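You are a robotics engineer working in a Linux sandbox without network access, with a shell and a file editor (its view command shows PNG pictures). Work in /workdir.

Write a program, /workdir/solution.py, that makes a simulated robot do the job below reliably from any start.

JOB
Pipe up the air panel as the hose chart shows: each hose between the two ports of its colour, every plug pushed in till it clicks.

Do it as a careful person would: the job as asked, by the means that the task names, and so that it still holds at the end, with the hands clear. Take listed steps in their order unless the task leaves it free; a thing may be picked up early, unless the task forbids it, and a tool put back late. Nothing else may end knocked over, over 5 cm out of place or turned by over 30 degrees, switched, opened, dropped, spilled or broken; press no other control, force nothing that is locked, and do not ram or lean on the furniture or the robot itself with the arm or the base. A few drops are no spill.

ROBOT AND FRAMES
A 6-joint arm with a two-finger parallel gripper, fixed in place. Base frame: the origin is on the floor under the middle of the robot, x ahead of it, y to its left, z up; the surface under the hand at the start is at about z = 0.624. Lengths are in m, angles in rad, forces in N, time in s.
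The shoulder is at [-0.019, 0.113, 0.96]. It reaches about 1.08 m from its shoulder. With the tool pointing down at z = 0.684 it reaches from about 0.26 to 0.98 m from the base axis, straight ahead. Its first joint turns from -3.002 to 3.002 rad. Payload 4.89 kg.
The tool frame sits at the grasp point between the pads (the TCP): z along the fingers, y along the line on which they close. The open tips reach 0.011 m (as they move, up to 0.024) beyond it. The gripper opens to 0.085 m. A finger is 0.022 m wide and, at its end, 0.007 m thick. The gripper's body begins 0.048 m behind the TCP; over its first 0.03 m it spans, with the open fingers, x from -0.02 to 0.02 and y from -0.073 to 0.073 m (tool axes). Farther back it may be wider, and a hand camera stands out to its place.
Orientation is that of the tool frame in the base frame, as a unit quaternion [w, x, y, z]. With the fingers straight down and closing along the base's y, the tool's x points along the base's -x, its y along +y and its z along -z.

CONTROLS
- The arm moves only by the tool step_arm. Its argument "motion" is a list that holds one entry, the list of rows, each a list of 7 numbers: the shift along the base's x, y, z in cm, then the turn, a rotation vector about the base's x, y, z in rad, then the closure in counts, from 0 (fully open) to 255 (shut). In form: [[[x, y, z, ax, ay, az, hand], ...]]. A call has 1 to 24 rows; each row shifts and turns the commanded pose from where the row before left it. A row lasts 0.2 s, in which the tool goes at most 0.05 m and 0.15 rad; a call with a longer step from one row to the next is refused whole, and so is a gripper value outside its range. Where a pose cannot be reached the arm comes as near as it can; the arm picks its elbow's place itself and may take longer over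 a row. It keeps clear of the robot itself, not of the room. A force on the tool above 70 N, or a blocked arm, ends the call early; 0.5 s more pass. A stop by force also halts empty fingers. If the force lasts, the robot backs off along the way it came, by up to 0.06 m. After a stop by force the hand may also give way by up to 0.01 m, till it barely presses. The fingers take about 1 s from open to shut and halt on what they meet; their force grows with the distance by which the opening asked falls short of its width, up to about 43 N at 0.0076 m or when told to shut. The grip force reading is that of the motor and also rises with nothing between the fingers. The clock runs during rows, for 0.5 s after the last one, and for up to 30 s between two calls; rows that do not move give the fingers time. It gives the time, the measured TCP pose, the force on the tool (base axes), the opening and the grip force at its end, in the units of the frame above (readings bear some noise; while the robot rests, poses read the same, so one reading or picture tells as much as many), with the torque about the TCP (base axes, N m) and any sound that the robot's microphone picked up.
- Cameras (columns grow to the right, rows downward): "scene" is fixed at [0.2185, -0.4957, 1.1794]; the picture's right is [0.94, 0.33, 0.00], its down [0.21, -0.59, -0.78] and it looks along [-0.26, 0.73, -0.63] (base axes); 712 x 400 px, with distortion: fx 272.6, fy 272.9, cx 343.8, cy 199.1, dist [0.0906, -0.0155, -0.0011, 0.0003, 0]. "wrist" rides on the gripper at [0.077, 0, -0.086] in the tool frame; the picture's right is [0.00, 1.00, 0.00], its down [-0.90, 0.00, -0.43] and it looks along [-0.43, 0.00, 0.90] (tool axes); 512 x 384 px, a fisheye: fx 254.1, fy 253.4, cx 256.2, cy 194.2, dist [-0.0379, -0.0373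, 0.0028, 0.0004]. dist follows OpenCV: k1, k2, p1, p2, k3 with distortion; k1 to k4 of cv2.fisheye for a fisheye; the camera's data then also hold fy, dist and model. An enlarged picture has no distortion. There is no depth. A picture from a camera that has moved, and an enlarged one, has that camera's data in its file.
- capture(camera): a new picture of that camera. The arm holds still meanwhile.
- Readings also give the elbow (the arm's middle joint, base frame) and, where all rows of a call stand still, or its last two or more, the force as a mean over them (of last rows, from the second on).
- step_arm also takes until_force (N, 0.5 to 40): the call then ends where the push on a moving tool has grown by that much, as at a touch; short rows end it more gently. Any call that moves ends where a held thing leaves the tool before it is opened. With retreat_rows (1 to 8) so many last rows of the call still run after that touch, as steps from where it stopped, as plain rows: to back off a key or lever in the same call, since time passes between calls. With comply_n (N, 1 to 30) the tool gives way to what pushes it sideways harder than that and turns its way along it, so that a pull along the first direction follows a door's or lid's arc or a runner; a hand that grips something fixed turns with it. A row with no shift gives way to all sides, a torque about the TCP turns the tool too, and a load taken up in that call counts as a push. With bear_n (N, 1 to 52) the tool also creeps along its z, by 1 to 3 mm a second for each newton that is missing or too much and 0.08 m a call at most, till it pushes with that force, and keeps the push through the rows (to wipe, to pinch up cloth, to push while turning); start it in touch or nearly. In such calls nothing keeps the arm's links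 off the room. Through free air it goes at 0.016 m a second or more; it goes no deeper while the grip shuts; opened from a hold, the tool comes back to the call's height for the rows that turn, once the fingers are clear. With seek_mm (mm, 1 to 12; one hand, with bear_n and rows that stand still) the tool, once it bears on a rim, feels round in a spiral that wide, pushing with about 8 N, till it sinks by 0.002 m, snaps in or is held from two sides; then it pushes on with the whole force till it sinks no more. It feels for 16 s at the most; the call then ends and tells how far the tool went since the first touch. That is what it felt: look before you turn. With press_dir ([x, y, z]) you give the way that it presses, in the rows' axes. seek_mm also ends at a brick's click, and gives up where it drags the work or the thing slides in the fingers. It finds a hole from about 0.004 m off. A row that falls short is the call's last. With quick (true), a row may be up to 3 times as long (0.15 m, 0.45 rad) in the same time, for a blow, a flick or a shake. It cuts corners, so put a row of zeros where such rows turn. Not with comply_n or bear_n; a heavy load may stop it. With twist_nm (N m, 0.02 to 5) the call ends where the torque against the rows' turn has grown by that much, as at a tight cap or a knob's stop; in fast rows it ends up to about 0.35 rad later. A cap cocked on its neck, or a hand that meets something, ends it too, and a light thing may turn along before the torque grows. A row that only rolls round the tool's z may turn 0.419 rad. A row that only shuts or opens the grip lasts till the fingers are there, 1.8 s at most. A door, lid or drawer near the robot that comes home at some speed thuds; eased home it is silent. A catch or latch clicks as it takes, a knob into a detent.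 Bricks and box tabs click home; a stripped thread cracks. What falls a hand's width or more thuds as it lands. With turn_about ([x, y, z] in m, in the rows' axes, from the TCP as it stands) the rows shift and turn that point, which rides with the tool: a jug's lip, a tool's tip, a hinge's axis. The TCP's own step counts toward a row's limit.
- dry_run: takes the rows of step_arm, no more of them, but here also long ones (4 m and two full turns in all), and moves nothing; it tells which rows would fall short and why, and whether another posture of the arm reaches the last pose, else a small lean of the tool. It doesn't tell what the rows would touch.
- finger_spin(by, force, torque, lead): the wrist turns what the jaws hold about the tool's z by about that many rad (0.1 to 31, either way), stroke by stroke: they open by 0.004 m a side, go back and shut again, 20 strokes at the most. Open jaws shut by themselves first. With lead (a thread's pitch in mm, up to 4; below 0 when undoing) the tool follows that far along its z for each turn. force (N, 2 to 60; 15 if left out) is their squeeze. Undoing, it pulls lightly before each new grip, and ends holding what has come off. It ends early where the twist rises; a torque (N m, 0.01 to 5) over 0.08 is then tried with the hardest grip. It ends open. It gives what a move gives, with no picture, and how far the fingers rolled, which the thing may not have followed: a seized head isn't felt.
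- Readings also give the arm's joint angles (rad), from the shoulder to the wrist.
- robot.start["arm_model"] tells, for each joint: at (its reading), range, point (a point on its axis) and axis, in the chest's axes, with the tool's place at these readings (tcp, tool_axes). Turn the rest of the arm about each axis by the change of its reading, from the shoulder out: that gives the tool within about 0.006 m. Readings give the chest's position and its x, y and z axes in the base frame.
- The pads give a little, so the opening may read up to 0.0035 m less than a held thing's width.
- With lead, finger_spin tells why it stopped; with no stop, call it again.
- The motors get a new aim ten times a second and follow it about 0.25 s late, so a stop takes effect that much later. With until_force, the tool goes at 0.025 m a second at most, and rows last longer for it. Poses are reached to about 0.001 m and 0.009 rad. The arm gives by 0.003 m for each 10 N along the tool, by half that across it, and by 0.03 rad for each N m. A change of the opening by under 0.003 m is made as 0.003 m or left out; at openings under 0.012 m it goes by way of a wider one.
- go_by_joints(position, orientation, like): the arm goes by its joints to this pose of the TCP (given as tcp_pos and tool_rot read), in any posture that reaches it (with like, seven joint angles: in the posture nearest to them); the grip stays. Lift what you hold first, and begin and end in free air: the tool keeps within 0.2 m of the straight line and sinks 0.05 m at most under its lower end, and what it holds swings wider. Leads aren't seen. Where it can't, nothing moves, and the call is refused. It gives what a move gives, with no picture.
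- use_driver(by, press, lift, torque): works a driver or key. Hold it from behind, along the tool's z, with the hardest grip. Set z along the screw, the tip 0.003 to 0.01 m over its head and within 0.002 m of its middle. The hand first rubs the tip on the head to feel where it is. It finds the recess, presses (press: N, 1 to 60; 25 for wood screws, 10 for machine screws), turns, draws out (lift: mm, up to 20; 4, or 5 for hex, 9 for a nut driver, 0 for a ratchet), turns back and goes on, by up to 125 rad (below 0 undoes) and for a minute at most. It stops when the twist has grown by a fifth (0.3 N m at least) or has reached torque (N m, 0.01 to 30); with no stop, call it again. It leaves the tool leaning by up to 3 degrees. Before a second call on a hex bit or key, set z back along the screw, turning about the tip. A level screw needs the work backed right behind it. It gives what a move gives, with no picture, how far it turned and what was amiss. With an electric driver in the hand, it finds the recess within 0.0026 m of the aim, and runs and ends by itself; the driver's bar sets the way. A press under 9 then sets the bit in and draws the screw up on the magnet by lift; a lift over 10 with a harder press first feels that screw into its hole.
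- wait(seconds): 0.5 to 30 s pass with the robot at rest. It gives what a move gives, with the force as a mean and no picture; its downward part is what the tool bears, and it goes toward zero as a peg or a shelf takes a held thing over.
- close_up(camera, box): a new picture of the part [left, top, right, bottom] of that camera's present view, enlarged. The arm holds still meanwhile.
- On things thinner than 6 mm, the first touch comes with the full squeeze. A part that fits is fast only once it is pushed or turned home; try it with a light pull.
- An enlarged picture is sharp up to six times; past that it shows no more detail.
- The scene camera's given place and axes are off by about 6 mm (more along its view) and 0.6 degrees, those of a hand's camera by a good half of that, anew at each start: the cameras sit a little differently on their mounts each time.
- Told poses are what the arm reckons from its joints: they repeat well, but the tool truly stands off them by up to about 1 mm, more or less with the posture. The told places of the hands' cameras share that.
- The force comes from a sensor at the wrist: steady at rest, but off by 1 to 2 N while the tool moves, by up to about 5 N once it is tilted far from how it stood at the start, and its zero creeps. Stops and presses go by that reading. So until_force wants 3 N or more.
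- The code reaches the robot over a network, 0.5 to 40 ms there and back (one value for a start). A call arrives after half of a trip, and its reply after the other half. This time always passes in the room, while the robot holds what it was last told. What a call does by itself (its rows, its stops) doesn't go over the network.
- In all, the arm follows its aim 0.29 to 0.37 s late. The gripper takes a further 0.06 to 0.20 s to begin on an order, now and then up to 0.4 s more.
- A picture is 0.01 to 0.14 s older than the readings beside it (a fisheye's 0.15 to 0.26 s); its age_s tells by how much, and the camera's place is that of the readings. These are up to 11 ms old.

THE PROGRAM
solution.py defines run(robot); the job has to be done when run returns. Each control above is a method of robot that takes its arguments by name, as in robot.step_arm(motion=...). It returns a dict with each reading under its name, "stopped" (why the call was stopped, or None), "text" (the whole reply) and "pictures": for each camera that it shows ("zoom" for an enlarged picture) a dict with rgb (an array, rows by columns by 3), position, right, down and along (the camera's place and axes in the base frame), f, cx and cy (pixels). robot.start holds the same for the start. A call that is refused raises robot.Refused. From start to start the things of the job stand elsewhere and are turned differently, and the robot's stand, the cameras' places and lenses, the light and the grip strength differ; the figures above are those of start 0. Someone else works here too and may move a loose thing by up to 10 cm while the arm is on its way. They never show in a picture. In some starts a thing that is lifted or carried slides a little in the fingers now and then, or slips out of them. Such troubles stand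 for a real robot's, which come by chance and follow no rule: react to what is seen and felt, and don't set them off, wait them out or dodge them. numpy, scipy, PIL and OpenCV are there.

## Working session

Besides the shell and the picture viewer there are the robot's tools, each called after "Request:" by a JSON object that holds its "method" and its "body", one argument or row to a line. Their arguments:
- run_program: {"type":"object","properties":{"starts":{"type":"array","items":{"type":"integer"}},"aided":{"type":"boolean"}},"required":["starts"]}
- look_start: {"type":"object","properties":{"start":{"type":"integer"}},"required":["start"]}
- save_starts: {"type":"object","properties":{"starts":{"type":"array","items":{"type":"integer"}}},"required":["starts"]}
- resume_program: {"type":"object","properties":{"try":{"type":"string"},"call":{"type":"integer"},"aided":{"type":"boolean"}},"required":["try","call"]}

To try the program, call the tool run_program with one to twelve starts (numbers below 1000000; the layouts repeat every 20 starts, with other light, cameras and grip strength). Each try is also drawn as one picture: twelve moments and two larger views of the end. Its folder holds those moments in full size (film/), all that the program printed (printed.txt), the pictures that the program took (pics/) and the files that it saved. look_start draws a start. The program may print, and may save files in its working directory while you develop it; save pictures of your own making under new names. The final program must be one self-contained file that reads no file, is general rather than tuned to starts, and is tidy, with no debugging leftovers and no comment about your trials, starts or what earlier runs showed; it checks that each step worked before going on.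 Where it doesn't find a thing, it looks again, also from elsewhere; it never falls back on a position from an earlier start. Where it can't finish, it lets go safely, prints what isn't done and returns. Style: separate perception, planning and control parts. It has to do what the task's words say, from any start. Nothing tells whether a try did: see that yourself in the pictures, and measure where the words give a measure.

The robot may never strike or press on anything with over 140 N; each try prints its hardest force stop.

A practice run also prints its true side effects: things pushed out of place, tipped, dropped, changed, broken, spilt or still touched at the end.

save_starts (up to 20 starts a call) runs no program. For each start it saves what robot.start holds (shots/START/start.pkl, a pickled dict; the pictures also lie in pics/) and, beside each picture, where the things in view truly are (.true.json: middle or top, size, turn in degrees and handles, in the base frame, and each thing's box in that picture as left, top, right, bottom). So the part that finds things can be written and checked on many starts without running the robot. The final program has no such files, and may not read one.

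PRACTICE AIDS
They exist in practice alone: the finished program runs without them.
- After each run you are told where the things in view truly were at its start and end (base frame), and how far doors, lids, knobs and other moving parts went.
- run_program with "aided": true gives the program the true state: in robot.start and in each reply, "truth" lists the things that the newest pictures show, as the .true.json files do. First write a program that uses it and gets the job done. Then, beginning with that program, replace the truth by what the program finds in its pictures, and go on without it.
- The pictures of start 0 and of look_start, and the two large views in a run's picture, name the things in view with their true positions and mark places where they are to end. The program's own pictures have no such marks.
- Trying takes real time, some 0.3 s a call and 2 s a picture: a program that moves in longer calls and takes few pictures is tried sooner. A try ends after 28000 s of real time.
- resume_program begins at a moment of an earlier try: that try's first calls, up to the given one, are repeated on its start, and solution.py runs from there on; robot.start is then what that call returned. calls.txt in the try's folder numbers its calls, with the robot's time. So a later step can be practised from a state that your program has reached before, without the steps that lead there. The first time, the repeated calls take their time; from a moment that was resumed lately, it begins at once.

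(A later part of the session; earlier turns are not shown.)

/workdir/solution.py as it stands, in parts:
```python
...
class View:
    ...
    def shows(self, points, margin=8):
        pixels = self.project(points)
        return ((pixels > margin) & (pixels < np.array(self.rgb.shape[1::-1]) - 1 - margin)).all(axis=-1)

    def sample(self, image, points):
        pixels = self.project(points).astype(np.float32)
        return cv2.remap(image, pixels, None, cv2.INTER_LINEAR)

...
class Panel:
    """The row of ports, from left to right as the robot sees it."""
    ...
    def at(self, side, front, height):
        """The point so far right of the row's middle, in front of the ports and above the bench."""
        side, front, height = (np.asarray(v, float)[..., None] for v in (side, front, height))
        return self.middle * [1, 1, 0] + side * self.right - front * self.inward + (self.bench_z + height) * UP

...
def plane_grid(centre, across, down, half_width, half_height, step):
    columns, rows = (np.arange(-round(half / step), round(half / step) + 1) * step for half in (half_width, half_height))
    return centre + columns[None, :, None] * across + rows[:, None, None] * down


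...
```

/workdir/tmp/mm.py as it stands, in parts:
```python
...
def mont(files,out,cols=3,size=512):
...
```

```bash
cd /workdir && cat src/20_plugs.py src/40_plan.py
```

```text
COLOURS = ("yellow", "blue", "green", "black", "red", "orange")
BRASS, WOOD = len(COLOURS), len(COLOURS) + 1
SLEEVE_RADIUS = 0.007
SLEEVE_HALF = 0.013
PLUG_TIP = 0.026
PLUG_TAIL = -0.019
HOSE_RADIUS = 0.003
VOXEL = 0.001


def ramp(value, zero, one):
    return np.clip((value - zero) / (one - zero), 0, 1)


def colour_maps(view, panel):
    """For each pixel, how much it looks like each hose colour, like brass and like the bench."""
    bench = plane_grid(panel.at(0, 0.17, 0), panel.right, panel.inward, 0.46, 0.17, 0.004)
    samples = view.sample(view.rgb, bench)[view.shows(bench)]
    if len(samples) < 30:
        samples = view.rgb.reshape(-1, 3)
    samples = samples[samples[:, 0] >= 0.6 * np.percentile(samples[:, 0], 85)]
    gain = np.array([1.0, 0.8, 0.65]) / np.maximum(np.median(samples, axis=0), 1)
    rgb = cv2.GaussianBlur((view.rgb * gain).astype(np.float32), (0, 0), 0.7)
    hue, saturation, value = np.moveaxis(cv2.cvtColor(rgb, cv2.COLOR_RGB2HSV), 2, 0)
    hue = (hue + 60) % 360 - 60
    vivid = ramp(saturation, 0.50, 0.64)
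    yellow = vivid * ramp(hue, 33, 38) * ramp(hue, 80, 65) * ramp(value + (hue - 40) / 50, 0.55, 0.75)
    blue = ramp(saturation, 0.15, 0.35) * ramp(np.abs(hue - 225), 50, 35) * ramp(saturation * value, 0.08, 0.16)
    green = ramp(saturation, 0.15, 0.30) * ramp(np.abs(hue - 125), 60, 45) * ramp(saturation * value, 0.05, 0.11)
    black = ramp(value + 2.5 * value * saturation, 0.72, 0.50) * (1 - np.maximum(blue, green))
    red = ramp(saturation, 0.36, 0.52) * ramp(hue, 17, 13) * ramp(hue, -40, -25) * (1 - black)
    orange = vivid * ramp(hue, 13, 17) * ramp(hue, 33, 29) * ramp(value, 0.45, 0.65)
    brass = ramp(saturation, 0.36, 0.48) * ramp(hue, 27, 32) * ramp(hue, 65, 50) * (1 - yellow) * (1 - black)
    brass *= np.maximum(ramp(value, 0.9, 0.75), vivid)
    things = [yellow, blue, green, black, red, orange, brass]
    return np.dstack(things + [np.clip(1 - sum(things), 0, 1)])


@dataclass
class Plug:
    """The middle of a plug's sleeve and the way its stem points."""
    colour: int
    centre: np.ndarray
    axis: np.ndarray
    score: float = 0.0

    @property
    def across(self):
        return unit(np.cross(UP, self.axis))


def plug_pattern():
    """Rows of (along, across, kind of evidence, weight) that draw a plug as seen from its side."""
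    parts = []
    for kind, weight, boxes in (
            (0, 1.00, [(-12.5, 12.5, -6.5, 6.5)]),
            (0, 0.20, [(-27.5, -19.5, -2.0, 2.0)]),
            (1, 0.50, [(13.5, 25.5, -3.0, 3.0)]),
            (1, 0.25, [(-18.5, -13.5, -4.0, 4.0)]),
            (2, 0.70, [(-15.5, 15.5, 7.5, 9.5), (-15.5, 15.5, -9.5, -7.5), (13.5, 16.5, -6.5, 6.5)]),
            (3, 0.20, [(26.5, 29.5, -3.0, 3.0), (15.5, 25.5, 4.0, 5.0), (15.5, 25.5, -5.0, -4.0)])):
        points = np.array([(along, across) for a, b, c, d in boxes
                           for along in np.arange(a, b + 0.1) for across in np.arange(c, d + 0.1)]) / 1000
        parts.append(np.column_stack([points, np.full(len(points), kind), np.full(len(points), weight / len(points))]))
    return np.vstack(parts)


PLUG_PATTERN = plug_pattern()


def plug_evidence(maps, colour):
    """Four maps: for the sleeve, for the brass parts, for what is beside the sleeve and beside the stem."""
    own, brass, wood = maps[..., colour], maps[..., BRASS], maps[..., WOOD]
    return np.stack([own - wood - 0.5 * brass, brass - wood - 0.7 * own, -own, -brass - own])


def find_plugs(grid, maps, colour):
    """Likely plugs of a colour in a flat map of the bench, the likeliest first."""
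    step = np.linalg.norm(grid[0, 1] - grid[0, 0])
    column_way, row_way = unit(grid[0, 1] - grid[0, 0]), unit(grid[1, 0] - grid[0, 0])
    own, wood = (cv2.GaussianBlur(maps[..., layer], (0, 0), 0.004 / step) for layer in (colour, WOOD))
    brass_near = cv2.dilate(maps[..., BRASS], np.ones((int(0.05 / step),) * 2)) > 0.4
    rows, columns = np.nonzero((own > 0.25) & (wood < 0.4) & brass_near)
    along, across, kind, weight = PLUG_PATTERN.T
    pad = int(0.035 / step)
    evidence = np.pad(plug_evidence(maps, colour), ((0, 0), (pad, pad), (pad, pad)))
    starts = np.ravel_multi_index((0, rows, columns), evidence.shape)
    best, best_angle = np.zeros(grid.shape[:2]), np.zeros(grid.shape[:2])
    for angle in np.radians(np.arange(0, 360, 10)):
        offsets = np.rint((along + 1j * across) * np.exp(1j * angle) / step + pad * (1 + 1j))
        cells = np.ravel_multi_index(np.array([kind, offsets.imag, offsets.real]).astype(int), evidence.shape)
        cells, which = np.unique(cells, return_inverse=True)
        score = evidence.take(starts[:, None] + cells) @ np.bincount(which, weight).astype(np.float32)
        better = score > best[rows, columns]
        best[rows[better], columns[better]] = score[better]
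        best_angle[rows[better], columns[better]] = angle
    return [Plug(colour, grid[cell], np.cos(best_angle[cell]) * column_way + np.sin(best_angle[cell]) * row_way, best[cell])
            for cell in zip(*peaks(best, 2 * int(0.008 / step) + 1, 0.3))][:4]


def bench_map(views, panel):
    """A flat map of the bench in front of the panel, each spot taken from the view most nearly above it."""
    grid = plane_grid(panel.at(0, 0.195, SLEEVE_RADIUS), panel.right, -panel.inward, 0.56, 0.21, 0.0015)
    maps = np.zeros(grid.shape[:2] + (WOOD + 1,), np.float32)
    nearest = np.full(grid.shape[:2], np.inf)
    for view in views:
        distance = np.where(view.shows(grid, 1), np.linalg.norm(grid - view.position, axis=2), np.inf)
        better = distance < nearest
        maps[better] = view.sample(colour_maps(view, panel), grid)[better]
        nearest[better] = distance[better]
    return grid, maps


def plug_match(plug, views, evidences):
    """How well a plug in this pose agrees with the pictures."""
    along, across, kind, weight = PLUG_PATTERN.T
    total = 0.0
    for view, evidence in zip(views, evidences):
        side = unit(np.cross(plug.axis, view.position - plug.centre))
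        points = plug.centre + np.outer(along, plug.axis) + np.outer(across, side)
        total += view.sample(evidence, points[None])[0, np.arange(len(points)), kind.astype(int)] @ weight
    return total / len(views)


def refine_plug(plug, views, maps):
    """A plug's pose in space, from close views."""
    evidences = [cv2.GaussianBlur(np.dstack(plug_evidence(layers, plug.colour)), (0, 0), 1.0) for layers in maps]

    def posed(values):
        axis = heading(yaw_of(plug.axis) + 0.05 * values[3]) + np.tan(0.05 * values[4]) * UP
        return Plug(plug.colour, plug.centre + values[:3] / 1000, unit(axis))

    def mismatch(values):
        return -plug_match(posed(values), views, evidences)

    sight = np.mean([view.position for view in views], axis=0) - plug.centre
    start = min((np.array([*(sight / sight[2] * rise), 0, 0]) for rise in range(0, 48, 4)), key=mismatch)
    simplex = start + np.vstack([np.zeros(5), 2 * np.eye(5)])
    fit = minimize(mismatch, start, method="Nelder-Mead", options=dict(initial_simplex=simplex, xatol=0.03, fatol=1e-4))
    return replace(posed(fit.x), score=-fit.fun)


def locate_plug(expected, views, maps, panel):
    """The plug near an expected one as close views show it, or None."""
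    found = []
    for height in (SLEEVE_RADIUS, 0.022, 0.037):
        centre = np.array([*expected.centre[:2], panel.bench_z + height])
        grid = plane_grid(centre, panel.right, -panel.inward, 0.06, 0.06, 0.0015)
        blend = np.mean([view.sample(layers, grid) for view, layers in zip(views, maps)], axis=0)
        found += [plug for plug in find_plugs(grid, blend, expected.colour) if np.linalg.norm(plug.centre - centre) < 0.03]
    if not found:
        return None
    likeliest = max(found, key=lambda plug: plug.score - 25 * np.linalg.norm((plug.centre - expected.centre)[:2]))
    return refine_plug(likeliest, views, maps)


def solid_points(centre, views, maps, panel):
    """Points round a place where every view shows a hose or a plug, and the colour of each."""
    layer = plane_grid(np.array([*centre[:2], panel.bench_z]), panel.right, -panel.inward, 0.1, 0.1, VOXEL)
    grid = np.concatenate([layer + height * UP for height in np.arange(0.003, 0.056, 0.004)])
    seen = np.array([view.sample(layers, grid) * view.shows(grid, 1)[..., None] for view, layers in zip(views, maps)])
    votes = seen[..., :WOOD].sum(axis=0)
    solid = (seen[..., WOOD].max(axis=0) < 0.4) & (votes.max(axis=2) > 1.5) & (panel.place_of(grid)[1] > 0)
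    return grid[solid], votes.argmax(axis=2)[solid]

FINGER_HALF_WIDTH = 0.011
FINGER_THICKNESS = 0.007
FINGER_REACH = 0.024
TIP_CLEARANCE = 0.001
GRIP_DEPTH = FINGER_REACH + TIP_CLEARANCE - SLEEVE_RADIUS
GRIP_BEHIND = 0.002


@dataclass
class Grasp:
    """Where the open fingers come down, and how much is in their way there."""
    point: np.ndarray
    axis: np.ndarray
    opening: float
    sideways: float
    cost: float


def fit_fingers(point, axis, radius, obstacles):
    """The opening and sideways offset with which the fingers best straddle a round thing."""
    way = unit(axis * [1, 1, 0])
    offsets = obstacles - point
    along, across = offsets @ way, offsets @ np.cross(UP, way)
    near = (np.abs(along) < FINGER_HALF_WIDTH + 0.001) & (np.abs(across) < 0.04)
    across = np.unique(np.rint(np.column_stack([along[near], across[near]]) / VOXEL), axis=0)[:, 1] * VOXEL
    gaps, cost = np.arange(0.0015, 0.0061, 0.0005), 0.0
    chosen = []
    for side in (1, -1):
        outside = side * across[side * across >= 0] - (radius + gaps[:, None] + FINGER_THICKNESS)
        costs = (ramp(outside, 0.002, -0.003) ** 2).sum(axis=1) + ((0.006 - gaps) / 0.002) ** 2
        chosen.append(gaps[np.argmin(costs)])
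        cost += costs.min()
    return Grasp(point, axis, 2 * radius + sum(chosen), (chosen[0] - chosen[1]) / 2, cost)


def others_than(plug, points, colours):
    offsets = points - plug.centre
    along, across = offsets @ unit(plug.axis * [1, 1, 0]), offsets @ plug.across
    own = np.isin(colours, (plug.colour, BRASS)) & (np.abs(across) < SLEEVE_RADIUS + 0.002) & (np.abs(along) < 0.032)
    return points[~own]


def sleeve_grasp(plug, points, colours):
    obstacles = others_than(plug, points, colours)
    options = []
    for behind in GRIP_BEHIND + np.arange(0, 0.0061, 0.002):
        grasp = fit_fingers(plug.centre - behind * plug.axis, plug.axis, SLEEVE_RADIUS, obstacles)
        options.append(replace(grasp, cost=grasp.cost + (behind - GRIP_BEHIND) * 1000))
    return min(options, key=lambda grasp: grasp.cost)


def crowding(plug, grid, maps):
    offsets = grid - plug.centre
    along, across = np.abs(offsets @ plug.axis + GRIP_BEHIND), np.abs(offsets @ plug.across)
    beside = (along < 0.012) & (across < 0.017)
    foreign = 1 - maps[beside][:, WOOD] - (across[beside] < 0.010) * maps[beside][:, [plug.colour, BRASS]].sum(axis=1)
    return float((foreign > 0.6).mean())


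def choose_step(plugs, open_ports, panel, grid, maps, setbacks):
    """The plug to take next and the port for it."""
    options = []
    for plug in plugs:
        ports = open_ports[plug.colour]
        side = panel.place_of(plug.centre)[0]
        port_sides = [panel.place_of(panel.ports[port])[0] for port in ports]
        mates = [panel.place_of(other.centre)[0] for other in plugs if other.colour == plug.colour and other is not plug]
        cost = 4 * ramp(crowding(plug, grid, maps), 0.02, 0.08) + 1.5 * setbacks[plug.colour] + 4 * ramp(plug.score, 0.6, 0.3)
        port = ports[0]
        if len(ports) == 1:
            cost -= 3
        else:
            mate = mates[0] if mates else np.mean(port_sides)
            port = ports[0] if side < mate else ports[1]
            cost += 0.5 * ((side - mate) * (np.mean(port_sides) - (side + mate) / 2) < 0)
            for other in plugs:
                if other.colour != plug.colour:
                    cost += 0.7 * sum(ramp(abs(panel.place_of(other.centre)[0] - lane), 0.04, 0.02) for lane in port_sides)
        options.append((cost, plug, port))
    return min(options, key=lambda option: option[0])[1:]
```

```bash
cd /workdir && cat src/50_arm.py src/60_job.py; cat tmp/ld.py; cat tmp/mm.py
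```

```text
class Arm:
    """Moves the tool along straight lines and takes pictures with the hand's camera."""

    def __init__(self, robot):
        self.robot = robot
        self.reading = robot.start
        self.closure = 0.0
        self.mount = np.zeros(6)
        self.sounds = []

    @property
    def position(self):
        return np.array(self.reading["tcp_pos"], float)

    @property
    def axes(self):
        return Rotation.from_quat(np.roll(self.reading["tool_rot"], -1)).as_matrix()

    @property
    def force(self):
        return np.array(self.reading.get("mean force", self.reading["ft_force"]), float)

    @property
    def width(self):
        return self.reading["width"]

    def _rows(self, shift, turn, pace):
        count = int(np.ceil(max(np.linalg.norm(shift) / pace, np.linalg.norm(turn) / 0.13, 1)))
        return [[*map(float, shift * 100 / count), *map(float, turn / count), self.closure]] * count

    def _run(self, rows, **options):
        for first in range(0, len(rows), 24):
            self.reading = self.robot.step_arm(motion=[rows[first:first + 24]], **options)
            if self.reading.get("heard"):
                self.sounds.append(str(self.reading["heard"]))
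                print('      heard', self.reading['heard'], self.reading['clock'])  #DBG
            if self.reading["stopped"]:
                print('      stop', self.reading['stopped'][:90], self.reading['clock'], self.force)  #DBG
                return False
        return True

    def _still(self, count):
        return [[0.0] * 6 + [self.closure]] * count

    def shift(self, shift, turn=np.zeros(3), pace=0.04, settle=2, **options):
        """Moves the aim by so much; tells whether the move ran to its end."""
        return self._run(self._rows(shift, turn, pace) + self._still(settle), **options)

    def move(self, position, axes=None, **options):
        turn = np.zeros(3) if axes is None else Rotation.from_matrix(axes @ self.axes.T).as_rotvec()
        return self.shift(position - self.position, turn, **options)

    def rest(self):
        self._run(self._still(3))

    def set_opening(self, width):
        self.closure = float(np.clip(255 * (1 - width / 0.0855), 0, 255))
        self._run(self._still(1))

    def place_camera(self, position, axes):
        return self.move(position - axes @ CAMERA_IN_TOOL, axes)

    def wide_view(self):
        return View(self.robot.capture(camera="wrist")["pictures"]["wrist"], self.mount)

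    def close_view(self, box):
        return View(self.robot.close_up(camera="wrist", box=[int(v) for v in box])["pictures"]["zoom"], self.mount)

CAMERA_IN_TOOL = np.array([0.077, 0.0, -0.086])

TRAVEL_HEIGHT = 0.11
BORE_VIEWS = [(0, 0.22, 0.17, 0, 0.85), (-0.2, 0.2, 0.17, 0, 0.8), (-0.3, 0.10, 0.22, -0.7, 0.3), (-0.19, 0.11, 0.20, 0, 0.15), (-0.06, 0.10, 0.22, 0.7, 0.3), (0, 0.11, 0.20, 0, 0.15), (0.06, 0.10, 0.22, -0.7, 0.3), (0.19, 0.11, 0.20, 0, 0.15), (0.3, 0.10, 0.22, 0.7, 0.3), (0.2, 0.2, 0.17, 0, 0.8)]
CLEAR_BOX = (126, 0, 386, 225)
GRIP_BOX = (186, 180, 326, 335)
import pickle  #DBG
LOG = []  #DBG
def note(kind, **data):  #DBG
    LOG.append(kind)  #DBG
    flat = {k: ([x.picture for x in v] if k == 'views' else vars(v) if hasattr(v, '__dataclass_fields__') else v) for k, v in data.items()}  #DBG
    pickle.dump(flat, open('n%03d_%s.pkl' % (len(LOG), kind), 'wb'))  #DBG
    return len(LOG)  #DBG


class Job:
    def __init__(self, robot):
        self.arm = Arm(robot)
        self.seated = set()
        self.setbacks = [0] * len(COLOURS)

    def find_panel(self):
        arm = self.arm
        middle = np.median(hose_spots(View(arm.robot.start["pictures"]["wrist"])), 0)
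        yaw = yaw_of(middle)
        arm.move(middle - 0.10 * heading(yaw) + 0.22 * UP, facing(yaw, 0.7))
        rough = find_port_row(arm.wide_view())
        views = []
        for side, front, height, turn, lean in BORE_VIEWS:
            arm.place_camera(rough.at(side, front, height), facing(rough.yaw + turn, lean))
            views.append(arm.close_view((116, 80, 396, 235)))
        self.panel, arm.mount = fit_panel(views, rough)
        note('cal', ports=self.panel.ports, mount=arm.mount)  #DBG

    def read_chart(self):
        self.arm.place_camera(self.panel.at(0, 0.19, 0.30), facing(self.panel.yaw, 1.25))
        self.chart = read_chart(self.arm.close_view((156, 20, 356, 220)))

    def survey(self):
        views = []
        stations = (-0.33, 0, 0.33)
        for side in stations if self.panel.place_of(self.arm.position)[0] < 0 else stations[::-1]:
            self.arm.place_camera(self.panel.at(side, 0.22, 0.40), facing(self.panel.yaw))
            views.append(self.arm.close_view(CLEAR_BOX))
        print('survey', note('survey', views=views))  #DBG
        return bench_map(views, self.panel)

    def close_look(self, expected):
        side, front, _ = self.panel.place_of(expected.centre)
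        views = []
        for aside, back in ((0, 0.07), (-0.045, 0), (0.045, 0)):
            self.arm.place_camera(self.panel.at(side + aside, max(front + 0.01, 0.06) + back, 0.21), facing(self.panel.yaw))
            views.append(self.arm.close_view(CLEAR_BOX))
        maps = [colour_maps(view, self.panel) for view in views]
        plug = locate_plug(expected, views, maps, self.panel)
        print('   look', note('look', views=views, expected=expected, plug=plug))  #DBG
        return plug, solid_points(expected.centre, views, maps, self.panel)

    def truth(self, colour, near):  #DBG
        if not self.arm.robot.start.get('truth'): return None  #DBG
        T = self.arm.robot.capture(camera='wrist')['truth']  #DBG
        T = [t for t in (T['things'] if isinstance(T, dict) else T) if t['name'] == COLOURS[colour] + ' plug']  #DBG
        return min(T, key=lambda t: np.linalg.norm(t['centre'] - near), default=None)  #DBG

    def pick(self, plug, grasp):
        arm, panel = self.arm, self.panel
        axes = facing(yaw_of(grasp.axis))
        target = grasp.point + GRIP_DEPTH * UP
        beside = target + grasp.sideways * axes[:, 1]
        arm.closure = 255 * (1 - grasp.opening / 0.0855)
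        arm.move(np.array([*beside[:2], panel.bench_z + TRAVEL_HEIGHT]), axes)
        arm.move(beside + 0.045 * UP)
        arm.move(beside - 0.005 * UP, pace=0.003, until_force=5, settle=0)
        print('   touch at', np.round((arm.position - beside) * 1000, 1), 'height %.1f' % (1000 * (arm.position[2] - panel.bench_z)), 'w', arm.width)  #DBG
        arm.move(np.array([*target[:2], max(arm.position[2] + TIP_CLEARANCE, target[2] - 0.001)]), pace=0.003)
        arm.set_opening(0)
        print('   shut', arm.width, 'height %.1f' % (1000 * (arm.position[2] - panel.bench_z)), arm.force)  #DBG
        self.held = (plug.centre - arm.position) @ arm.axes * [1, 0, 1]
        return 0.011 < arm.width < 0.016

    def plug_in(self, plug, port):
        arm, panel = self.arm, self.panel
        arm.move(np.array([*arm.position[:2], panel.bench_z + TRAVEL_HEIGHT]), pace=0.01, until_force=8)
        side = panel.place_of(panel.ports[port])[0]
        axes = facing(panel.yaw)
        note('held', views=[arm.close_view(GRIP_BOX)], position=arm.position, axes=arm.axes, held=self.held, colour=plug.colour, port=port, truth=self.truth(plug.colour, arm.position))  #DBG
        arm.move(panel.at(side, 0.10, TRAVEL_HEIGHT), axes, pace=0.03, until_force=8)
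        print('   carried', arm.force, arm.width)  #DBG
        tip = self.held - [PLUG_TIP, 0, 0]
        at_face = panel.ports[port] - axes @ tip
        arm.move(at_face - 0.017 * panel.inward + 0.02 * UP, axes, pace=0.015, settle=0)
        arm.move(at_face - 0.017 * panel.inward, axes, pace=0.01)
        view = arm.close_view(GRIP_BOX)
        n = note('held', views=[view], position=arm.position, axes=arm.axes, held=self.held, colour=plug.colour, port=port, truth=self.truth(plug.colour, arm.position))  #DBG
        bore = find_bore(view, panel, panel.ports[port], 0.004)
        print('   held', n, 'bore off', None if bore is None else np.round(np.array([panel.right, UP]) @ (bore - panel.ports[port]) * 1000, 1))  #DBG
        zero = arm.force
        arm.sounds.clear()
        for aside, rise in ((0, 0), (0, 2), (0, -2), (2, 0), (-2, 0), (0, 4), (0, -4)):
            aim = at_face + (aside * panel.right + rise * UP) / 1000
            arm.move(aim - 0.004 * panel.inward, pace=0.005)
            arm.move(aim + 0.005 * panel.inward, pace=0.002)
            depth = (arm.position - at_face) @ panel.inward
            print('   try', aside, rise, 'depth %.1f' % (depth * 1000), np.round(np.array([panel.right, panel.inward, UP]) @ (arm.force - zero), 1))  #DBG
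            if depth > 0.003:
                break
            arm.shift(-0.009 * panel.inward, pace=0.005)
        else:
            return False
        arm.shift(0.011 * panel.inward, pace=0.002)
        while True:
            push = (zero - arm.force) @ panel.inward
            print('   push', np.round(np.array([panel.right, panel.inward, UP]) @ (arm.position - at_face) * 1000, 1), np.round(np.array([panel.right, panel.inward, UP]) @ (arm.force - zero), 1))  #DBG
            if arm.sounds or push > 32:
                break
            arm.shift(0.0015 * panel.inward, pace=0.001)
        arm.shift(-push * 0.0003 * panel.inward, settle=0)
        return bool(arm.sounds)

    def let_go(self):
        self.arm.set_opening(0.024)
        self.arm.move(np.array([*self.arm.position[:2], self.panel.bench_z + TRAVEL_HEIGHT]), pace=0.015, settle=0)
        self.arm.closure = 0.0

    def run(self):
        self.find_panel()
        self.read_chart()
        for _ in range(20):
            open_ports = {colour: [port for port in ports if port not in self.seated] for colour, ports in self.chart.items()}
            grid, maps = self.survey()
            if len(self.seated) == 12:
                break
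            plugs = []
            for colour, ports in open_ports.items():
                found = [plug for plug in (find_plugs(grid, maps, colour) if ports else [])
                         if all(np.linalg.norm((plug.centre - self.panel.ports[port])[:2]) > 0.03 for port in self.chart[colour] if port in self.seated)]
                plugs += found[:len(ports)]
            plug, port = choose_step(plugs, open_ports, self.panel, grid, maps, self.setbacks)
            print('STEP', COLOURS[plug.colour], 'to', port, 'from', np.round(self.panel.place_of(plug.centre), 3), 'turn %d' % np.degrees(wrap(yaw_of(plug.axis) - self.panel.yaw)), 'score %.2f crowd %.2f' % (plug.score, crowding(plug, grid, maps)), self.arm.reading['clock'])  #DBG
            colour = plug.colour
            plug, solids = self.close_look(plug)
            self.setbacks[colour] += 1
            if plug is None:
                continue
            grasp = sleeve_grasp(plug, *solids)
            t = self.truth(colour, plug.centre)  #DBG
            print('   plug h %.1f pitch %.1f score %.2f' % (1000 * (plug.centre[2] - self.panel.bench_z), np.degrees(np.arcsin(plug.axis[2])), plug.score), 'open %.1f side %.1f cost %.1f' % (grasp.opening * 1000, grasp.sideways * 1000, grasp.cost), t and (np.round(np.array([plug.axis, plug.across, UP]) @ (plug.centre + 0.0065 * plug.axis - t['centre']) * 1000, 1), t['tilt'], round((np.degrees(yaw_of(plug.axis)) - t['yaw']) % 180 - 90, 1)))  #DBG
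            if grasp.cost > 25:
                continue
            if self.pick(plug, grasp) and self.plug_in(plug, port):
                self.seated.add(port)
                self.setbacks[colour] = 0
            self.let_go()
        print('seated', len(self.seated))


def run(robot):
    Job(robot).run()
import json, glob, pickle, time, sys
def pic(f):
    f=f[:-4] if f.endswith('.png') else f
    p=json.load(open(f+'.json')); p['rgb']=cv2.imread(f+'.png')[:,:,::-1]; return p
def truth(s): return json.load(open(f'/workdir/shots/{s%20}/pics/000_scene.true.json'))['things']
def true_z(s): return np.median([t['centre'][2] for t in truth(s) if 'plug' in t['name']])-0.007
np.set_printoptions(precision=4,suppress=True,linewidth=200)
sys.path.insert(0,'/workdir/tmp')
from mm import mont
PAL=np.array([[0,230,255],[255,80,0],[0,170,0],[0,0,0],[0,0,230],[0,130,255],[255,0,255],[255,255,255]],np.float32)
def paint(maps): return np.clip(maps@PAL,0,255).astype(np.uint8)
import sys, cv2, numpy as np
def mont(files,out,cols=3,size=512):
    ims=[]
    for f in files:
        im=cv2.imread(f) if isinstance(f,str) else f
        s=size/max(im.shape[:2]); im=cv2.resize(im,None,fx=s,fy=s,interpolation=cv2.INTER_AREA if s<1 else cv2.INTER_CUBIC)
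        if isinstance(f,str): cv2.putText(im,f.split('/')[-1][:-4],(5,15),0,0.5,(255,0,255),1)
        ims.append(im)
    H=max(i.shape[0] for i in ims); W=max(i.shape[1] for i in ims)
    ims=[np.pad(i,((0,H-i.shape[0]),(0,W-i.shape[1]),(0,0))) for i in ims]
    while len(ims)%cols: ims.append(np.zeros_like(ims[0]))
    cv2.imwrite(out,np.vstack([np.hstack(ims[i:i+cols]) for i in range(0,len(ims),cols)]))
if __name__=='__main__':
    mont(sys.argv[4:],sys.argv[1],int(sys.argv[2]),int(sys.argv[3]))
```

Request:
{"method": "run_program", "body": {
  "starts": [0,3],
  "aided": true
}}

```text
start 0: the program crashed; ended at 28 s after 24 calls; force stops 0; side effects: none; picture: runs/009_start0/film.png
truly, at the start (base frame, m): yellow hose middle [0.205, 0.537, 0.628]; yellow plug middle [0.31, 0.625, 0.631], turned -64.0 degrees; yellow plug middle [0.339, 0.567, 0.631], turned -64.0 degrees; blue hose middle [0.323, 0.455, 0.628]; blue plug middle [0.41, 0.561, 0.631], turned -53.0 degrees; blue plug middle [0.448, 0.51, 0.631], turned -53.0 degrees; green hose middle [0.396, 0.385, 0.628]; green plug middle [0.495, 0.48, 0.631], turned -59.0 degrees; green plug middle [0.528, 0.425, 0.631], turned -59.0 degrees; black hose middle [0.52, 0.284, 0.628]; black plug middle [0.592, 0.4, 0.631], turned -45.0 degrees; black plug middle [0.637, 0.355, 0.631], turned -45.0 degrees; red hose middle [0.617, 0.193, 0.63]; red plug middle [0.686, 0.308, 0.631], turned -44.0 degrees; red plug middle [0.719, 0.281, 0.631], turned -36.0 degrees; orange hose middle [0.602, 0.124, 0.629]
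truly, at the end (base frame, m): yellow hose middle [0.205, 0.537, 0.628]; yellow plug middle [0.31, 0.625, 0.631], turned -64.0 degrees; yellow plug middle [0.339, 0.567, 0.631], turned -64.0 degrees; blue hose middle [0.323, 0.455, 0.628]; blue plug middle [0.41, 0.561, 0.631], turned -53.0 degrees; blue plug middle [0.448, 0.51, 0.631], turned -53.0 degrees; green hose middle [0.396, 0.385, 0.628]; green plug middle [0.495, 0.48, 0.631], turned -59.0 degrees; green plug middle [0.528, 0.425, 0.631], turned -59.0 degrees; black hose middle [0.52, 0.284, 0.628]; black plug middle [0.592, 0.4, 0.631], turned -45.0 degrees; black plug middle [0.637, 0.355, 0.631], turned -45.0 degrees; red hose middle [0.617, 0.193, 0.63]; red plug middle [0.686, 0.308, 0.631], turned -44.0 degrees; red plug middle [0.719, 0.281, 0.631], turned -36.0 degrees; orange hose middle [0.602, 0.124, 0.629]
row score 10.061607813673888 57
fit [7, 5, 4, 5, 4, 5, 5, 5, 3, 5] rms mm 0.25 [-2.4 -1.4 -1.9  0.7 -0.2  1.7] bench 0.6232
chart votes {}
Traceback (most recent call last):
  File "solution.py", line 708, in run
    Job(robot).run()
    ~~~~~~~~~~~~~~^^
  File "solution.py", line 679, in run
    open_ports = {colour: [port for port in ports if port not in self.seated] for colour, ports in self.chart.items()}
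                                                                                                   ^^^^^^^^^^^^^^^^
AttributeError: 'NoneType' object has no attribute 'items'

start 3: the program ran to its end; ended at 647 s after 426 calls; force stops 0; side effects: none; picture: runs/009_start3/film.png
truly, at the start (base frame, m): yellow hose middle [0.201, 0.594, 0.621]; yellow plug middle [0.213, 0.726, 0.624], turned -11.0 degrees; yellow plug middle [0.276, 0.714, 0.624], turned -11.0 degrees; blue hose middle [0.24, 0.511, 0.621]; blue plug middle [0.271, 0.644, 0.624], turned -27.0 degrees; blue plug middle [0.328, 0.615, 0.624], turned -27.0 degrees; green hose middle [0.352, 0.45, 0.623]; green plug middle [0.413, 0.576, 0.624], turned -39.0 degrees; green plug middle [0.455, 0.532, 0.624], turned -35.0 degrees; black hose middle [0.396, 0.39, 0.623]; black plug middle [0.482, 0.491, 0.625], turned -57.0 degrees; black plug middle [0.528, 0.443, 0.624], turned -56.0 degrees; red hose middle [0.494, 0.258, 0.621]; red plug middle [0.531, 0.389, 0.624], turned -29.0 degrees; red plug middle [0.587, 0.358, 0.624], turned -29.0 degrees; orange hose middle [0.621, 0.232, 0.621]
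truly, at the end (base frame, m): yellow hose middle [0.428, 0.509, 0.65]; yellow plug middle [0.495, 0.585, 0.662], turned -39.0 degrees; yellow plug middle [0.578, 0.513, 0.662], turned 136.0 degrees; blue hose middle [0.234, 0.512, 0.621]; blue plug middle [0.29, 0.634, 0.624], turned -36.0 degrees; blue plug middle [0.325, 0.611, 0.624], turned -33.0 degrees; green hose middle [0.35, 0.533, 0.632]; green plug middle [0.433, 0.63, 0.624], turned -51.0 degrees; green plug middle [0.456, 0.618, 0.624], turned -41.0 degrees; black hose middle [0.317, 0.59, 0.646]; black plug middle [0.299, 0.755, 0.662], turned -39.0 degrees; black plug middle [0.412, 0.656, 0.662], turned -39.0 degrees; red hose middle [0.522, 0.485, 0.678]; red plug middle [0.391, 0.486, 0.646], turned -19.0 degrees; red plug middle [0.691, 0.414, 0.662], turned -43.0 degrees; orange hose middle [0.327, 0.564, 0.648]
n 23.5 side 1.2 cost 8.3 None
      stop stopped in row 17: the force on the tool changed by as much as was asked; the commanded po 465.0 [0.8 0.6 0.6]
   touch at [ 0.   0.4 -1.3] height 24.0 w 0.0232
   shut 0.0132 height 25.1 [0.77 0.67 0.49]
   carried [ 2.35 -0.81 -0.48] 0.0132
   held 37 bore off [ 0.2 -0.1]
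   try 0 0 depth 5.1 [-0.6 -2.   0.3]
   push [ 0.2 11.3  0.6] [ -0.5 -15.6   6.3]
   push [ 0.1 11.9  0.6] [ -0.3 -18.1   6.9]
   push [-0.2 14.3  0.7] [  0.2 -17.5   6.2]
      heard snap 494.2
   push [-0.  16.   0.6] [  0.4 -17.6   6.2]
survey 38
STEP red to 8 from [-0.05   0.138  0.007] turn 29 score 0.49 crowd 0.01 506.6
   look 39
   plug h 29.1 pitch -8.2 score 1.01 open 21.5 side 2.3 cost 33.5 (array([-0.2,  0.3, -0.1]), 83, np.float64(0.7))
survey 40
STEP green to 9 from [-0.108  0.015  0.007] turn -10 score 1.07 crowd 0.05 523.0
   look 41
   plug h 8.3 pitch 2.5 score 1.39 open 21.5 side 2.3 cost 49.4 (array([ 0.8, -0.2,  2.3]), 90, np.float64(0.1))
survey 42
STEP red to 8 from [-0.048  0.138  0.007] turn -160 score 0.53 crowd 0.02 539.8
   look 43
   plug h 29.6 pitch -8.4 score 1.02 open 21.5 side 2.3 cost 28.5 (array([-0.1,  0.4,  0.3]), 83, np.float64(0.7))
survey 44
STEP blue to 2 from [-0.174  0.104  0.007] turn 9 score 0.99 crowd 0.09 556.3
   look 45
   plug h 8.0 pitch -0.2 score 1.29 open 26.0 side 0.0 cost 41.0 (array([ 0.6, -0.5,  1.7]), 90, np.float64(-0.2))
survey 46
STEP green to 9 from [-0.107  0.018  0.007] turn -10 score 1.11 crowd 0.04 572.9
   look 47
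   plug h 7.3 pitch 2.5 score 1.39 open 21.5 side 2.3 cost 73.0 (array([ 0.9, -0.1,  1.3]), 90, np.float64(0.0))
survey 48
STEP red to 8 from [-0.048  0.138  0.007] turn -150 score 0.50 crowd 0.02 589.7
   look 49
   plug h 30.0 pitch -7.8 score 1.03 open 21.5 side 2.3 cost 32.9 (array([-0.3,  0. ,  0.9]), 83, np.float64(0.7))
survey 50
STEP blue to 2 from [-0.174  0.104  0.007] turn 9 score 0.98 crowd 0.09 606.1
   look 51
   plug h 7.3 pitch 0.3 score 1.28 open 26.0 side 0.0 cost 53.0 (array([ 0.8, -0.5,  1.1]), 90, np.float64(-0.3))
survey 52
STEP green to 9 from [-0.107  0.018  0.007] turn -10 score 1.14 crowd 0.04 622.8
   look 53
   plug h 7.2 pitch 2.7 score 1.39 open 21.5 side 2.3 cost 58.7 (array([ 1.1, -0.1,  1.2]), 90, np.float64(0.1))
survey 54
STEP red to 8 from [-0.048  0.138  0.007] turn -160 score 0.54 crowd 0.03 639.6
   look 55
   plug h 30.0 pitch -7.9 score 1.03 open 21.5 side 2.3 cost 26.6 (array([-0.2,  0.2,  0.8]), 83, np.float64(0.7))
seated 7
```

```bash
cd /workdir && cat runs/009_start3/printed.txt | cut -c1-190 | head -130; ls runs/009_start3 runs/009_start3/film runs/009_start0/pics
```

```text
row score 11.756574004507888 38
fit [7, 5, 4, 5, 5, 5, 5, 5, 4, 5] rms mm 0.18 [ 2.1  2.7  1.8  0.1 -4.8  2.4] bench 0.6177
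chart votes {'bk oe be bk oe yw be yw rd gn rd gn ': 100}
survey 2
STEP red to 10 from [0.19  0.123 0.007] turn 9 score 1.10 crowd 0.01 38.4
   look 3
   plug h 7.3 pitch 0.7 score 1.29 open 26.0 side 0.0 cost 0.0 (array([0.3, 0.2, 1.1]), 90, np.float64(-0.8))
      stop stopped in row 17: the force on the tool changed by as much as was asked; the commanded po 52.2 [ 0.3  0.2 -0.6]
   touch at [ 0.1  0.1 -1.6] height 23.7 w 0.0265
   shut 0.0136 height 24.8 [ 0.08 -0.01 -0.39]
   carried [-0.12  0.49 -0.5 ] 0.0136
   held 5 bore off [0.1 0.2]
   try 0 0 depth 4.2 [ 0.1 -4.   1.7]
   push [ 0.1 12.4  0.6] [ -1.1 -13.8   5.2]
      heard snap 73.4
   push [ 0.3 13.4  0.9] [  0.7 -14.    4.7]
survey 6
STEP red to 8 from [0.103 0.096 0.007] turn 39 score 0.90 crowd 0.00 85.4
   look 7
   plug h 7.3 pitch 2.2 score 1.14 open 21.5 side -2.3 cost 50.9 (array([0.4, 0.4, 1.2]), 90, np.float64(-0.0))
survey 8
STEP red to 8 from [0.102 0.096 0.007] turn 39 score 0.95 crowd 0.01 101.6
   look 9
   plug h 7.7 pitch 2.1 score 1.15 open 21.5 side -2.3 cost 54.7 (array([0.4, 0.5, 1.7]), 90, np.float64(-0.1))
survey 10
STEP red to 8 from [0.103 0.096 0.007] turn 39 score 0.89 crowd 0.00 117.8
   look 11
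   plug h 8.6 pitch 2.1 score 1.14 open 21.5 side -2.3 cost 51.5 (array([0.2, 0.7, 2.6]), 90, np.float64(-0.1))
survey 12
STEP green to 11 from [-0.024  0.078  0.007] turn 9 score 1.06 crowd 0.01 134.0
   look 13
   plug h 7.6 pitch -0.2 score 1.38 open 26.0 side 0.0 cost 35.0 (array([ 0.8, -0.4,  1.3]), 90, np.float64(-0.3))
survey 14
STEP black to 0 from [0.019 0.092 0.007] turn -20 score 0.78 crowd 0.00 150.2
   look 15
   plug h 7.2 pitch -2.5 score 1.26 open 26.0 side 0.0 cost 0.0 (array([ 0.4,  0.1, -0.4]), 87, np.float64(-0.3))
      stop stopped in row 17: the force on the tool changed by as much as was asked; the commanded po 164.9 [0.1 0.4 0.7]
   touch at [ 0.5 -0.1 -1.5] height 23.8 w 0.0265
   shut 0.0136 height 24.8 [ 0.64 -0.1   0.1 ]
   carried [ 0.55 -0.1  -0.84] 0.0136
   held 17 bore off [ 0.4 -0.1]
   try 0 0 depth 5.3 [-0.4 -2.6  2.6]
   push [-0.2 12.   0.5] [  1.5 -13.5   3.8]
      heard snap 196.4
   push [-0.1 13.   0.4] [  0.9 -16.8   3.9]
survey 18
STEP black to 3 from [0.004 0.115 0.007] turn -60 score 0.81 crowd 0.00 208.2
   look 19
   plug h 6.6 pitch 0.7 score 1.22 open 26.0 side 0.0 cost 0.0 (array([-0.2,  0.5,  0.4]), 90, np.float64(-0.7))
      stop stopped in row 17: the force on the tool changed by as much as was asked; the commanded po 223.7 [0.2 0.1 1.5]
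   touch at [-0.3  0.4 -0.6] height 24.0 w 0.026
   shut 0.0132 height 25.0 [-0.17 -0.11  0.34]
   carried [0.4  0.32 0.21] 0.0132
   held 21 bore off [-0. -0.]
   try 0 0 depth 3.9 [ 1.8 -6.  -0.8]
      heard snap 247.2
   push [-0.2 12.1 -0. ] [  2.1 -16.9   3.7]
survey 22
STEP yellow to 5 from [-0.333  0.09   0.007] turn 29 score 1.11 crowd 0.00 259.3
   look 23
   plug h 7.5 pitch 0.1 score 1.20 open 26.0 side 0.0 cost 0.0 (array([0.2, 0.5, 1.2]), 90, np.float64(-0.5))
      stop stopped in row 17: the force on the tool changed by as much as was asked; the commanded po 275.5 [0.5 0.3 0.6]
   touch at [-0.3 -0.1 -1.7] height 23.8 w 0.0256
   shut 0.0136 height 24.8 [ 0.33 -0.07  0.42]
   carried [-0.36  0.48 -0.07] 0.0136
   held 25 bore off [ 0.1 -0.3]
   try 0 0 depth 5.1 [ 0.8 -3.   1.8]
      heard snap 305.4
   push [ 0.1 13.5  0.8] [ -0.1 -10.6   5.3]
survey 26
STEP yellow to 7 from [-0.26   0.058  0.007] turn 9 score 1.21 crowd 0.00 317.8
   look 27
   plug h 8.3 pitch 4.5 score 1.27 open 26.0 side 0.0 cost 1.0 (array([ 0. , -0.6,  0.5]), 95, np.float64(1.0))
      stop stopped in row 17: the force on the tool changed by as much as was asked; the commanded po 333.6 [ 1.2 -0.1  1.8]
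   touch at [ 0.7  0.  -1.6] height 24.5 w 0.026
   shut 0.0132 height 25.1 [ 0.   -0.36  1.28]
   carried [-1.16  1.19 -0.29] 0.0132
   held 29 bore off [ 0.1 -0.2]
   try 0 0 depth 3.5 [ 0.5 -4.8 -0.9]
   push [ 0.1  8.9 -0.1] [  0.6 -22.5   4.1]
   push [ 0.1  9.4 -0.1] [  0.7 -26.3   6.6]
   push [ 0.1 11.4 -0.4] [  1.5 -26.9   6.2]
   push [-0.  11.6 -0.3] [  1.8 -27.1   5.8]
      heard snap 370.9
   push [-0.1 14.  -0.1] [  2.5 -25.9   4.9]
survey 30
STEP orange to 1 from [0.27  0.062 0.007] turn 0 score 1.13 crowd 0.00 383.2
   look 31
   plug h 6.9 pitch 0.9 score 1.36 open 26.0 side 0.0 cost 0.0 None
      stop stopped in row 17: the force on the tool changed by as much as was asked; the commanded po 398.8 [ 0.5 -0.2  1.8]
   touch at [ 0.4  0.5 -0.8] height 24.0 w 0.026
   shut 0.0136 height 25.2 [1.05 0.05 0.46]
   carried [ 0.47 -0.23  0.03] 0.0136
   held 33 bore off [-0.1  0.2]
   try 0 0 depth 3.7 [-0.7 -2.2  0.1]
      heard snap 437.4
   push [-0.3 12.3 -0. ] [-0.6 -9.3  1.1]
survey 34
STEP orange to 4 from [0.108 0.135 0.007] turn -80 score 1.04 crowd 0.07 449.3
   look 35
   plug h 7.2 pitch -2.3 score 1.25 open 23.5 side 1.2 cost 8.3 None
      stop stopped in row 17: the force on the tool changed by as much as was asked; the commanded po 465.0 [0.8 0.6 0.6]
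   touch at [ 0.   0.4 -1.3] height 24.0 w 0.0232
   shut 0.0132 height 25.1 [0.77 0.67 0.49]
   carried [ 2.35 -0.81 -0.48] 0.0132
   held 37 bore off [ 0.2 -0.1]
   try 0 0 depth 5.1 [-0.6 -2.   0.3]
   push [ 0.2 11.3  0.6] [ -0.5 -15.6   6.3]
   push [ 0.1 11.9  0.6] [ -0.3 -18.1   6.9]
   push [-0.2 14.3  0.7] [  0.2 -17.5   6.2]
      heard snap 494.2
   push [-0.  16.   0.6] [  0.4 -17.6   6.2]
survey 38
STEP red to 8 from [-0.05   0.138  0.007] turn 29 score 0.49 crowd 0.01 506.6
   look 39
   plug h 29.1 pitch -8.2 score 1.01 open 21.5 side 2.3 cost 33.5 (array([-0.2,  0.3, -0.1]), 83, np.float64(0.7))
survey 40
STEP green to 9 from [-0.108  0.015  0.007] turn -10 score 1.07 crowd 0.05 523.0
   look 41
   plug h 8.3 pitch 2.5 score 1.39 open 21.5 side 2.3 cost 49.4 (array([ 0.8, -0.2,  2.3]), 90, np.float64(0.1))
survey 42
STEP red to 8 from [-0.048  0.138  0.007] turn -160 score 0.53 crowd 0.02 539.8
   look 43
   plug h 29.6 pitch -8.4 score 1.02 open 21.5 side 2.3 cost 28.5 (array([-0.1,  0.4,  0.3]), 83, np.float64(0.7))
survey 44
STEP blue to 2 from [-0.174  0.104  0.007] turn 9 score 0.99 crowd 0.09 556.3
   look 45
   plug h 8.0 pitch -0.2 score 1.29 open 26.0 side 0.0 cost 41.0 (array([ 0.6, -0.5,  1.7]), 90, np.float64(-0.2))
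survey 46
STEP green to 9 from [-0.107  0.018  0.007] turn -10 score 1.11 crowd 0.04 572.9
runs/009_start0/pics:
000_scene.json
000_scene.png
000_wrist.json
000_wrist.png
002_wrist.json
002_wrist.png
004_zoom.json
004_zoom.png
007_zoom.json
007_zoom.png
009_zoom.json
009_zoom.png
011_zoom.json
011_zoom.png
014_zoom.json
014_zoom.png
016_zoom.json
016_zoom.png
018_zoom.json
018_zoom.png
021_zoom.json
021_zoom.png
023_zoom.json
023_zoom.png
025_zoom.json
025_zoom.png
028_zoom.json
028_zoom.png

runs/009_start3:
calls.txt
film
film.png
n001_cal.pkl
n002_survey.pkl
n003_look.pkl
n004_held.pkl
n005_held.pkl
n006_survey.pkl
n007_look.pkl
n008_survey.pkl
n009_look.pkl
n010_survey.pkl
n011_look.pkl
n012_survey.pkl
n013_look.pkl
n014_survey.pkl
n015_look.pkl
n016_held.pkl
n017_held.pkl
n018_survey.pkl
n019_look.pkl
n020_held.pkl
n021_held.pkl
n022_survey.pkl
n023_look.pkl
n024_held.pkl
n025_held.pkl
n026_survey.pkl
n027_look.pkl
n028_held.pkl
n029_held.pkl
n030_survey.pkl
n031_look.pkl
n032_held.pkl
n033_held.pkl
n034_survey.pkl
n035_look.pkl
n036_held.pkl
n037_held.pkl
n038_survey.pkl
n039_look.pkl
n040_survey.pkl
n041_look.pkl
n042_survey.pkl
n043_look.pkl
n044_survey.pkl
n045_look.pkl
n046_survey.pkl
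n047_look.pkl
n048_survey.pkl
n049_look.pkl
n050_survey.pkl
n051_look.pkl
n052_survey.pkl
n053_look.pkl
n054_survey.pkl
n055_look.pkl
pics
printed.txt
solution.py

runs/009_start3/film:
00_0s.png
01_29s.png
02_59s.png
03_82s.png
04_107s.png
05_137s.png
06_196s.png
07_251s.png
08_312s.png
09_395s.png
10_534s.png
11_647s.png
```

View /workdir/runs/009_start3/film.png

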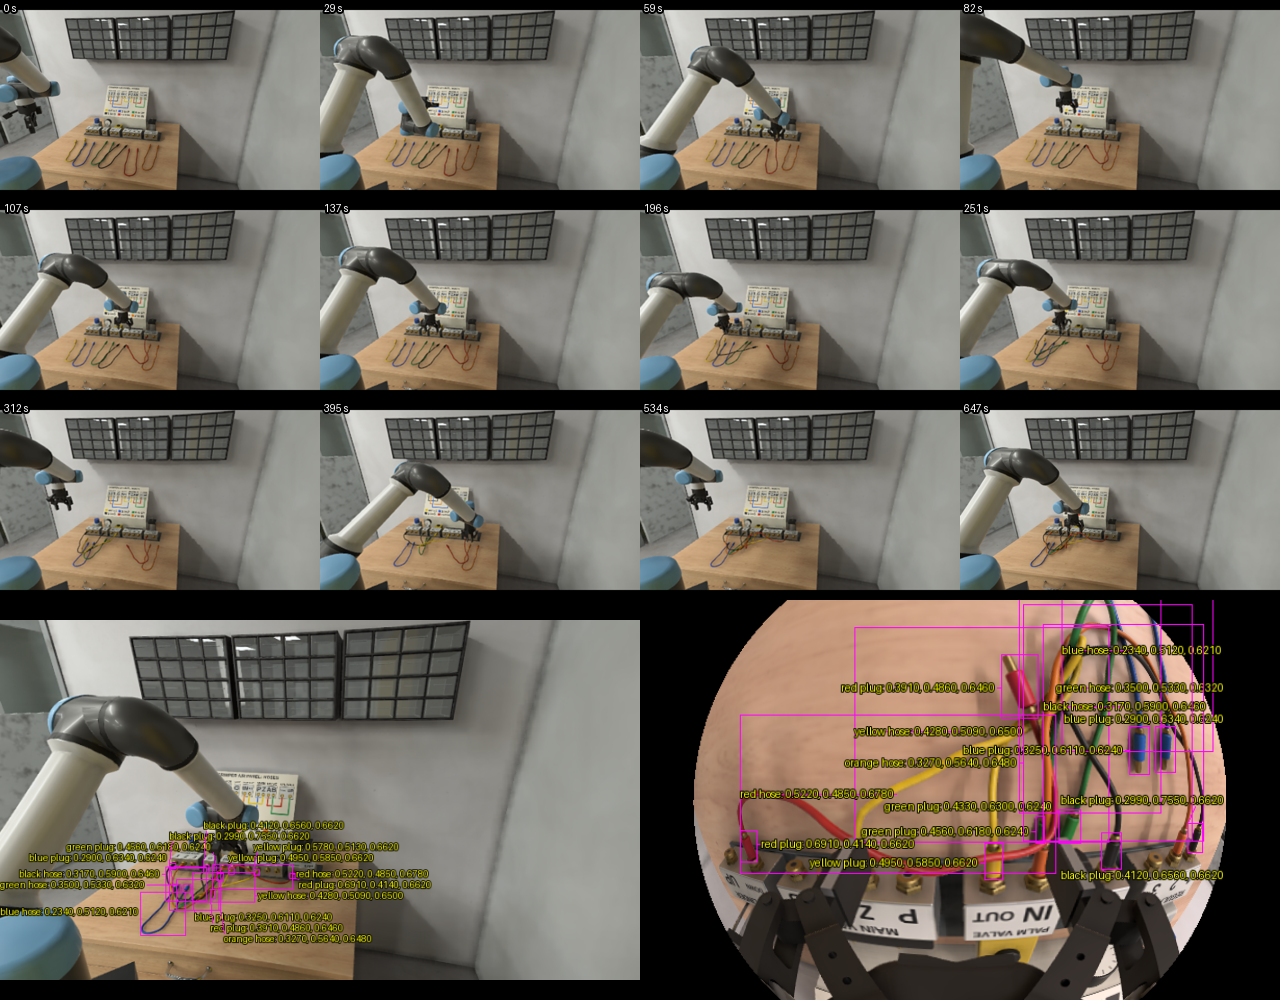

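```bash
cd /workdir && cat > tmp/sv.py <<'EOF'
import sys
exec(open('/workdir/solution.py').read()); exec(open('/workdir/tmp/ld.py').read())
def load(run):
    cal=pickle.load(open(sorted(glob.glob(run+'/n*_cal.pkl'))[-1],'rb'))
    return Panel(cal['ports']),cal['mount']
def mosaic(views,panel,step=0.0013):
    grid = plane_grid(panel.at(0, 0.17, 0.01), panel.right, -panel.inward, 0.5, 0.22, step)
    out=np.zeros(grid.shape,np.uint8); nearest=np.full(grid.shape[:2],np.inf)
    for v in views:
        d=np.where(v.shows(grid,1),np.linalg.norm(grid-v.position,axis=2),np.inf); b=d<nearest
        out[b]=v.sample(v.rgb,grid)[b]; nearest[b]=d[b]
    return np.ascontiguousarray(out[:,:,::-1])
if __name__=='__main__':
    run=sys.argv[1]; panel,mount=load(run)
    fs=sorted(glob.glob(run+'/n*_survey.pkl'))
    if len(sys.argv)>2: fs=[f for f in fs if str(int(f.split('/')[-1][1:4])) in sys.argv[2:]]
    ims=[]
    for f in fs:
        d=pickle.load(open(f,'rb')); im=mosaic([View(p,mount) for p in d['views']],panel)
        cv2.putText(im,f.split('/')[-1][:4],(5,20),0,0.7,(255,0,255),2); ims.append(im)
    mont(ims,'/workdir/tmp/o.png',2,770)
EOF
python3 tmp/sv.py runs/009_start3 2 6 18 22 26 30 34 38
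```

```text
(no output)
```

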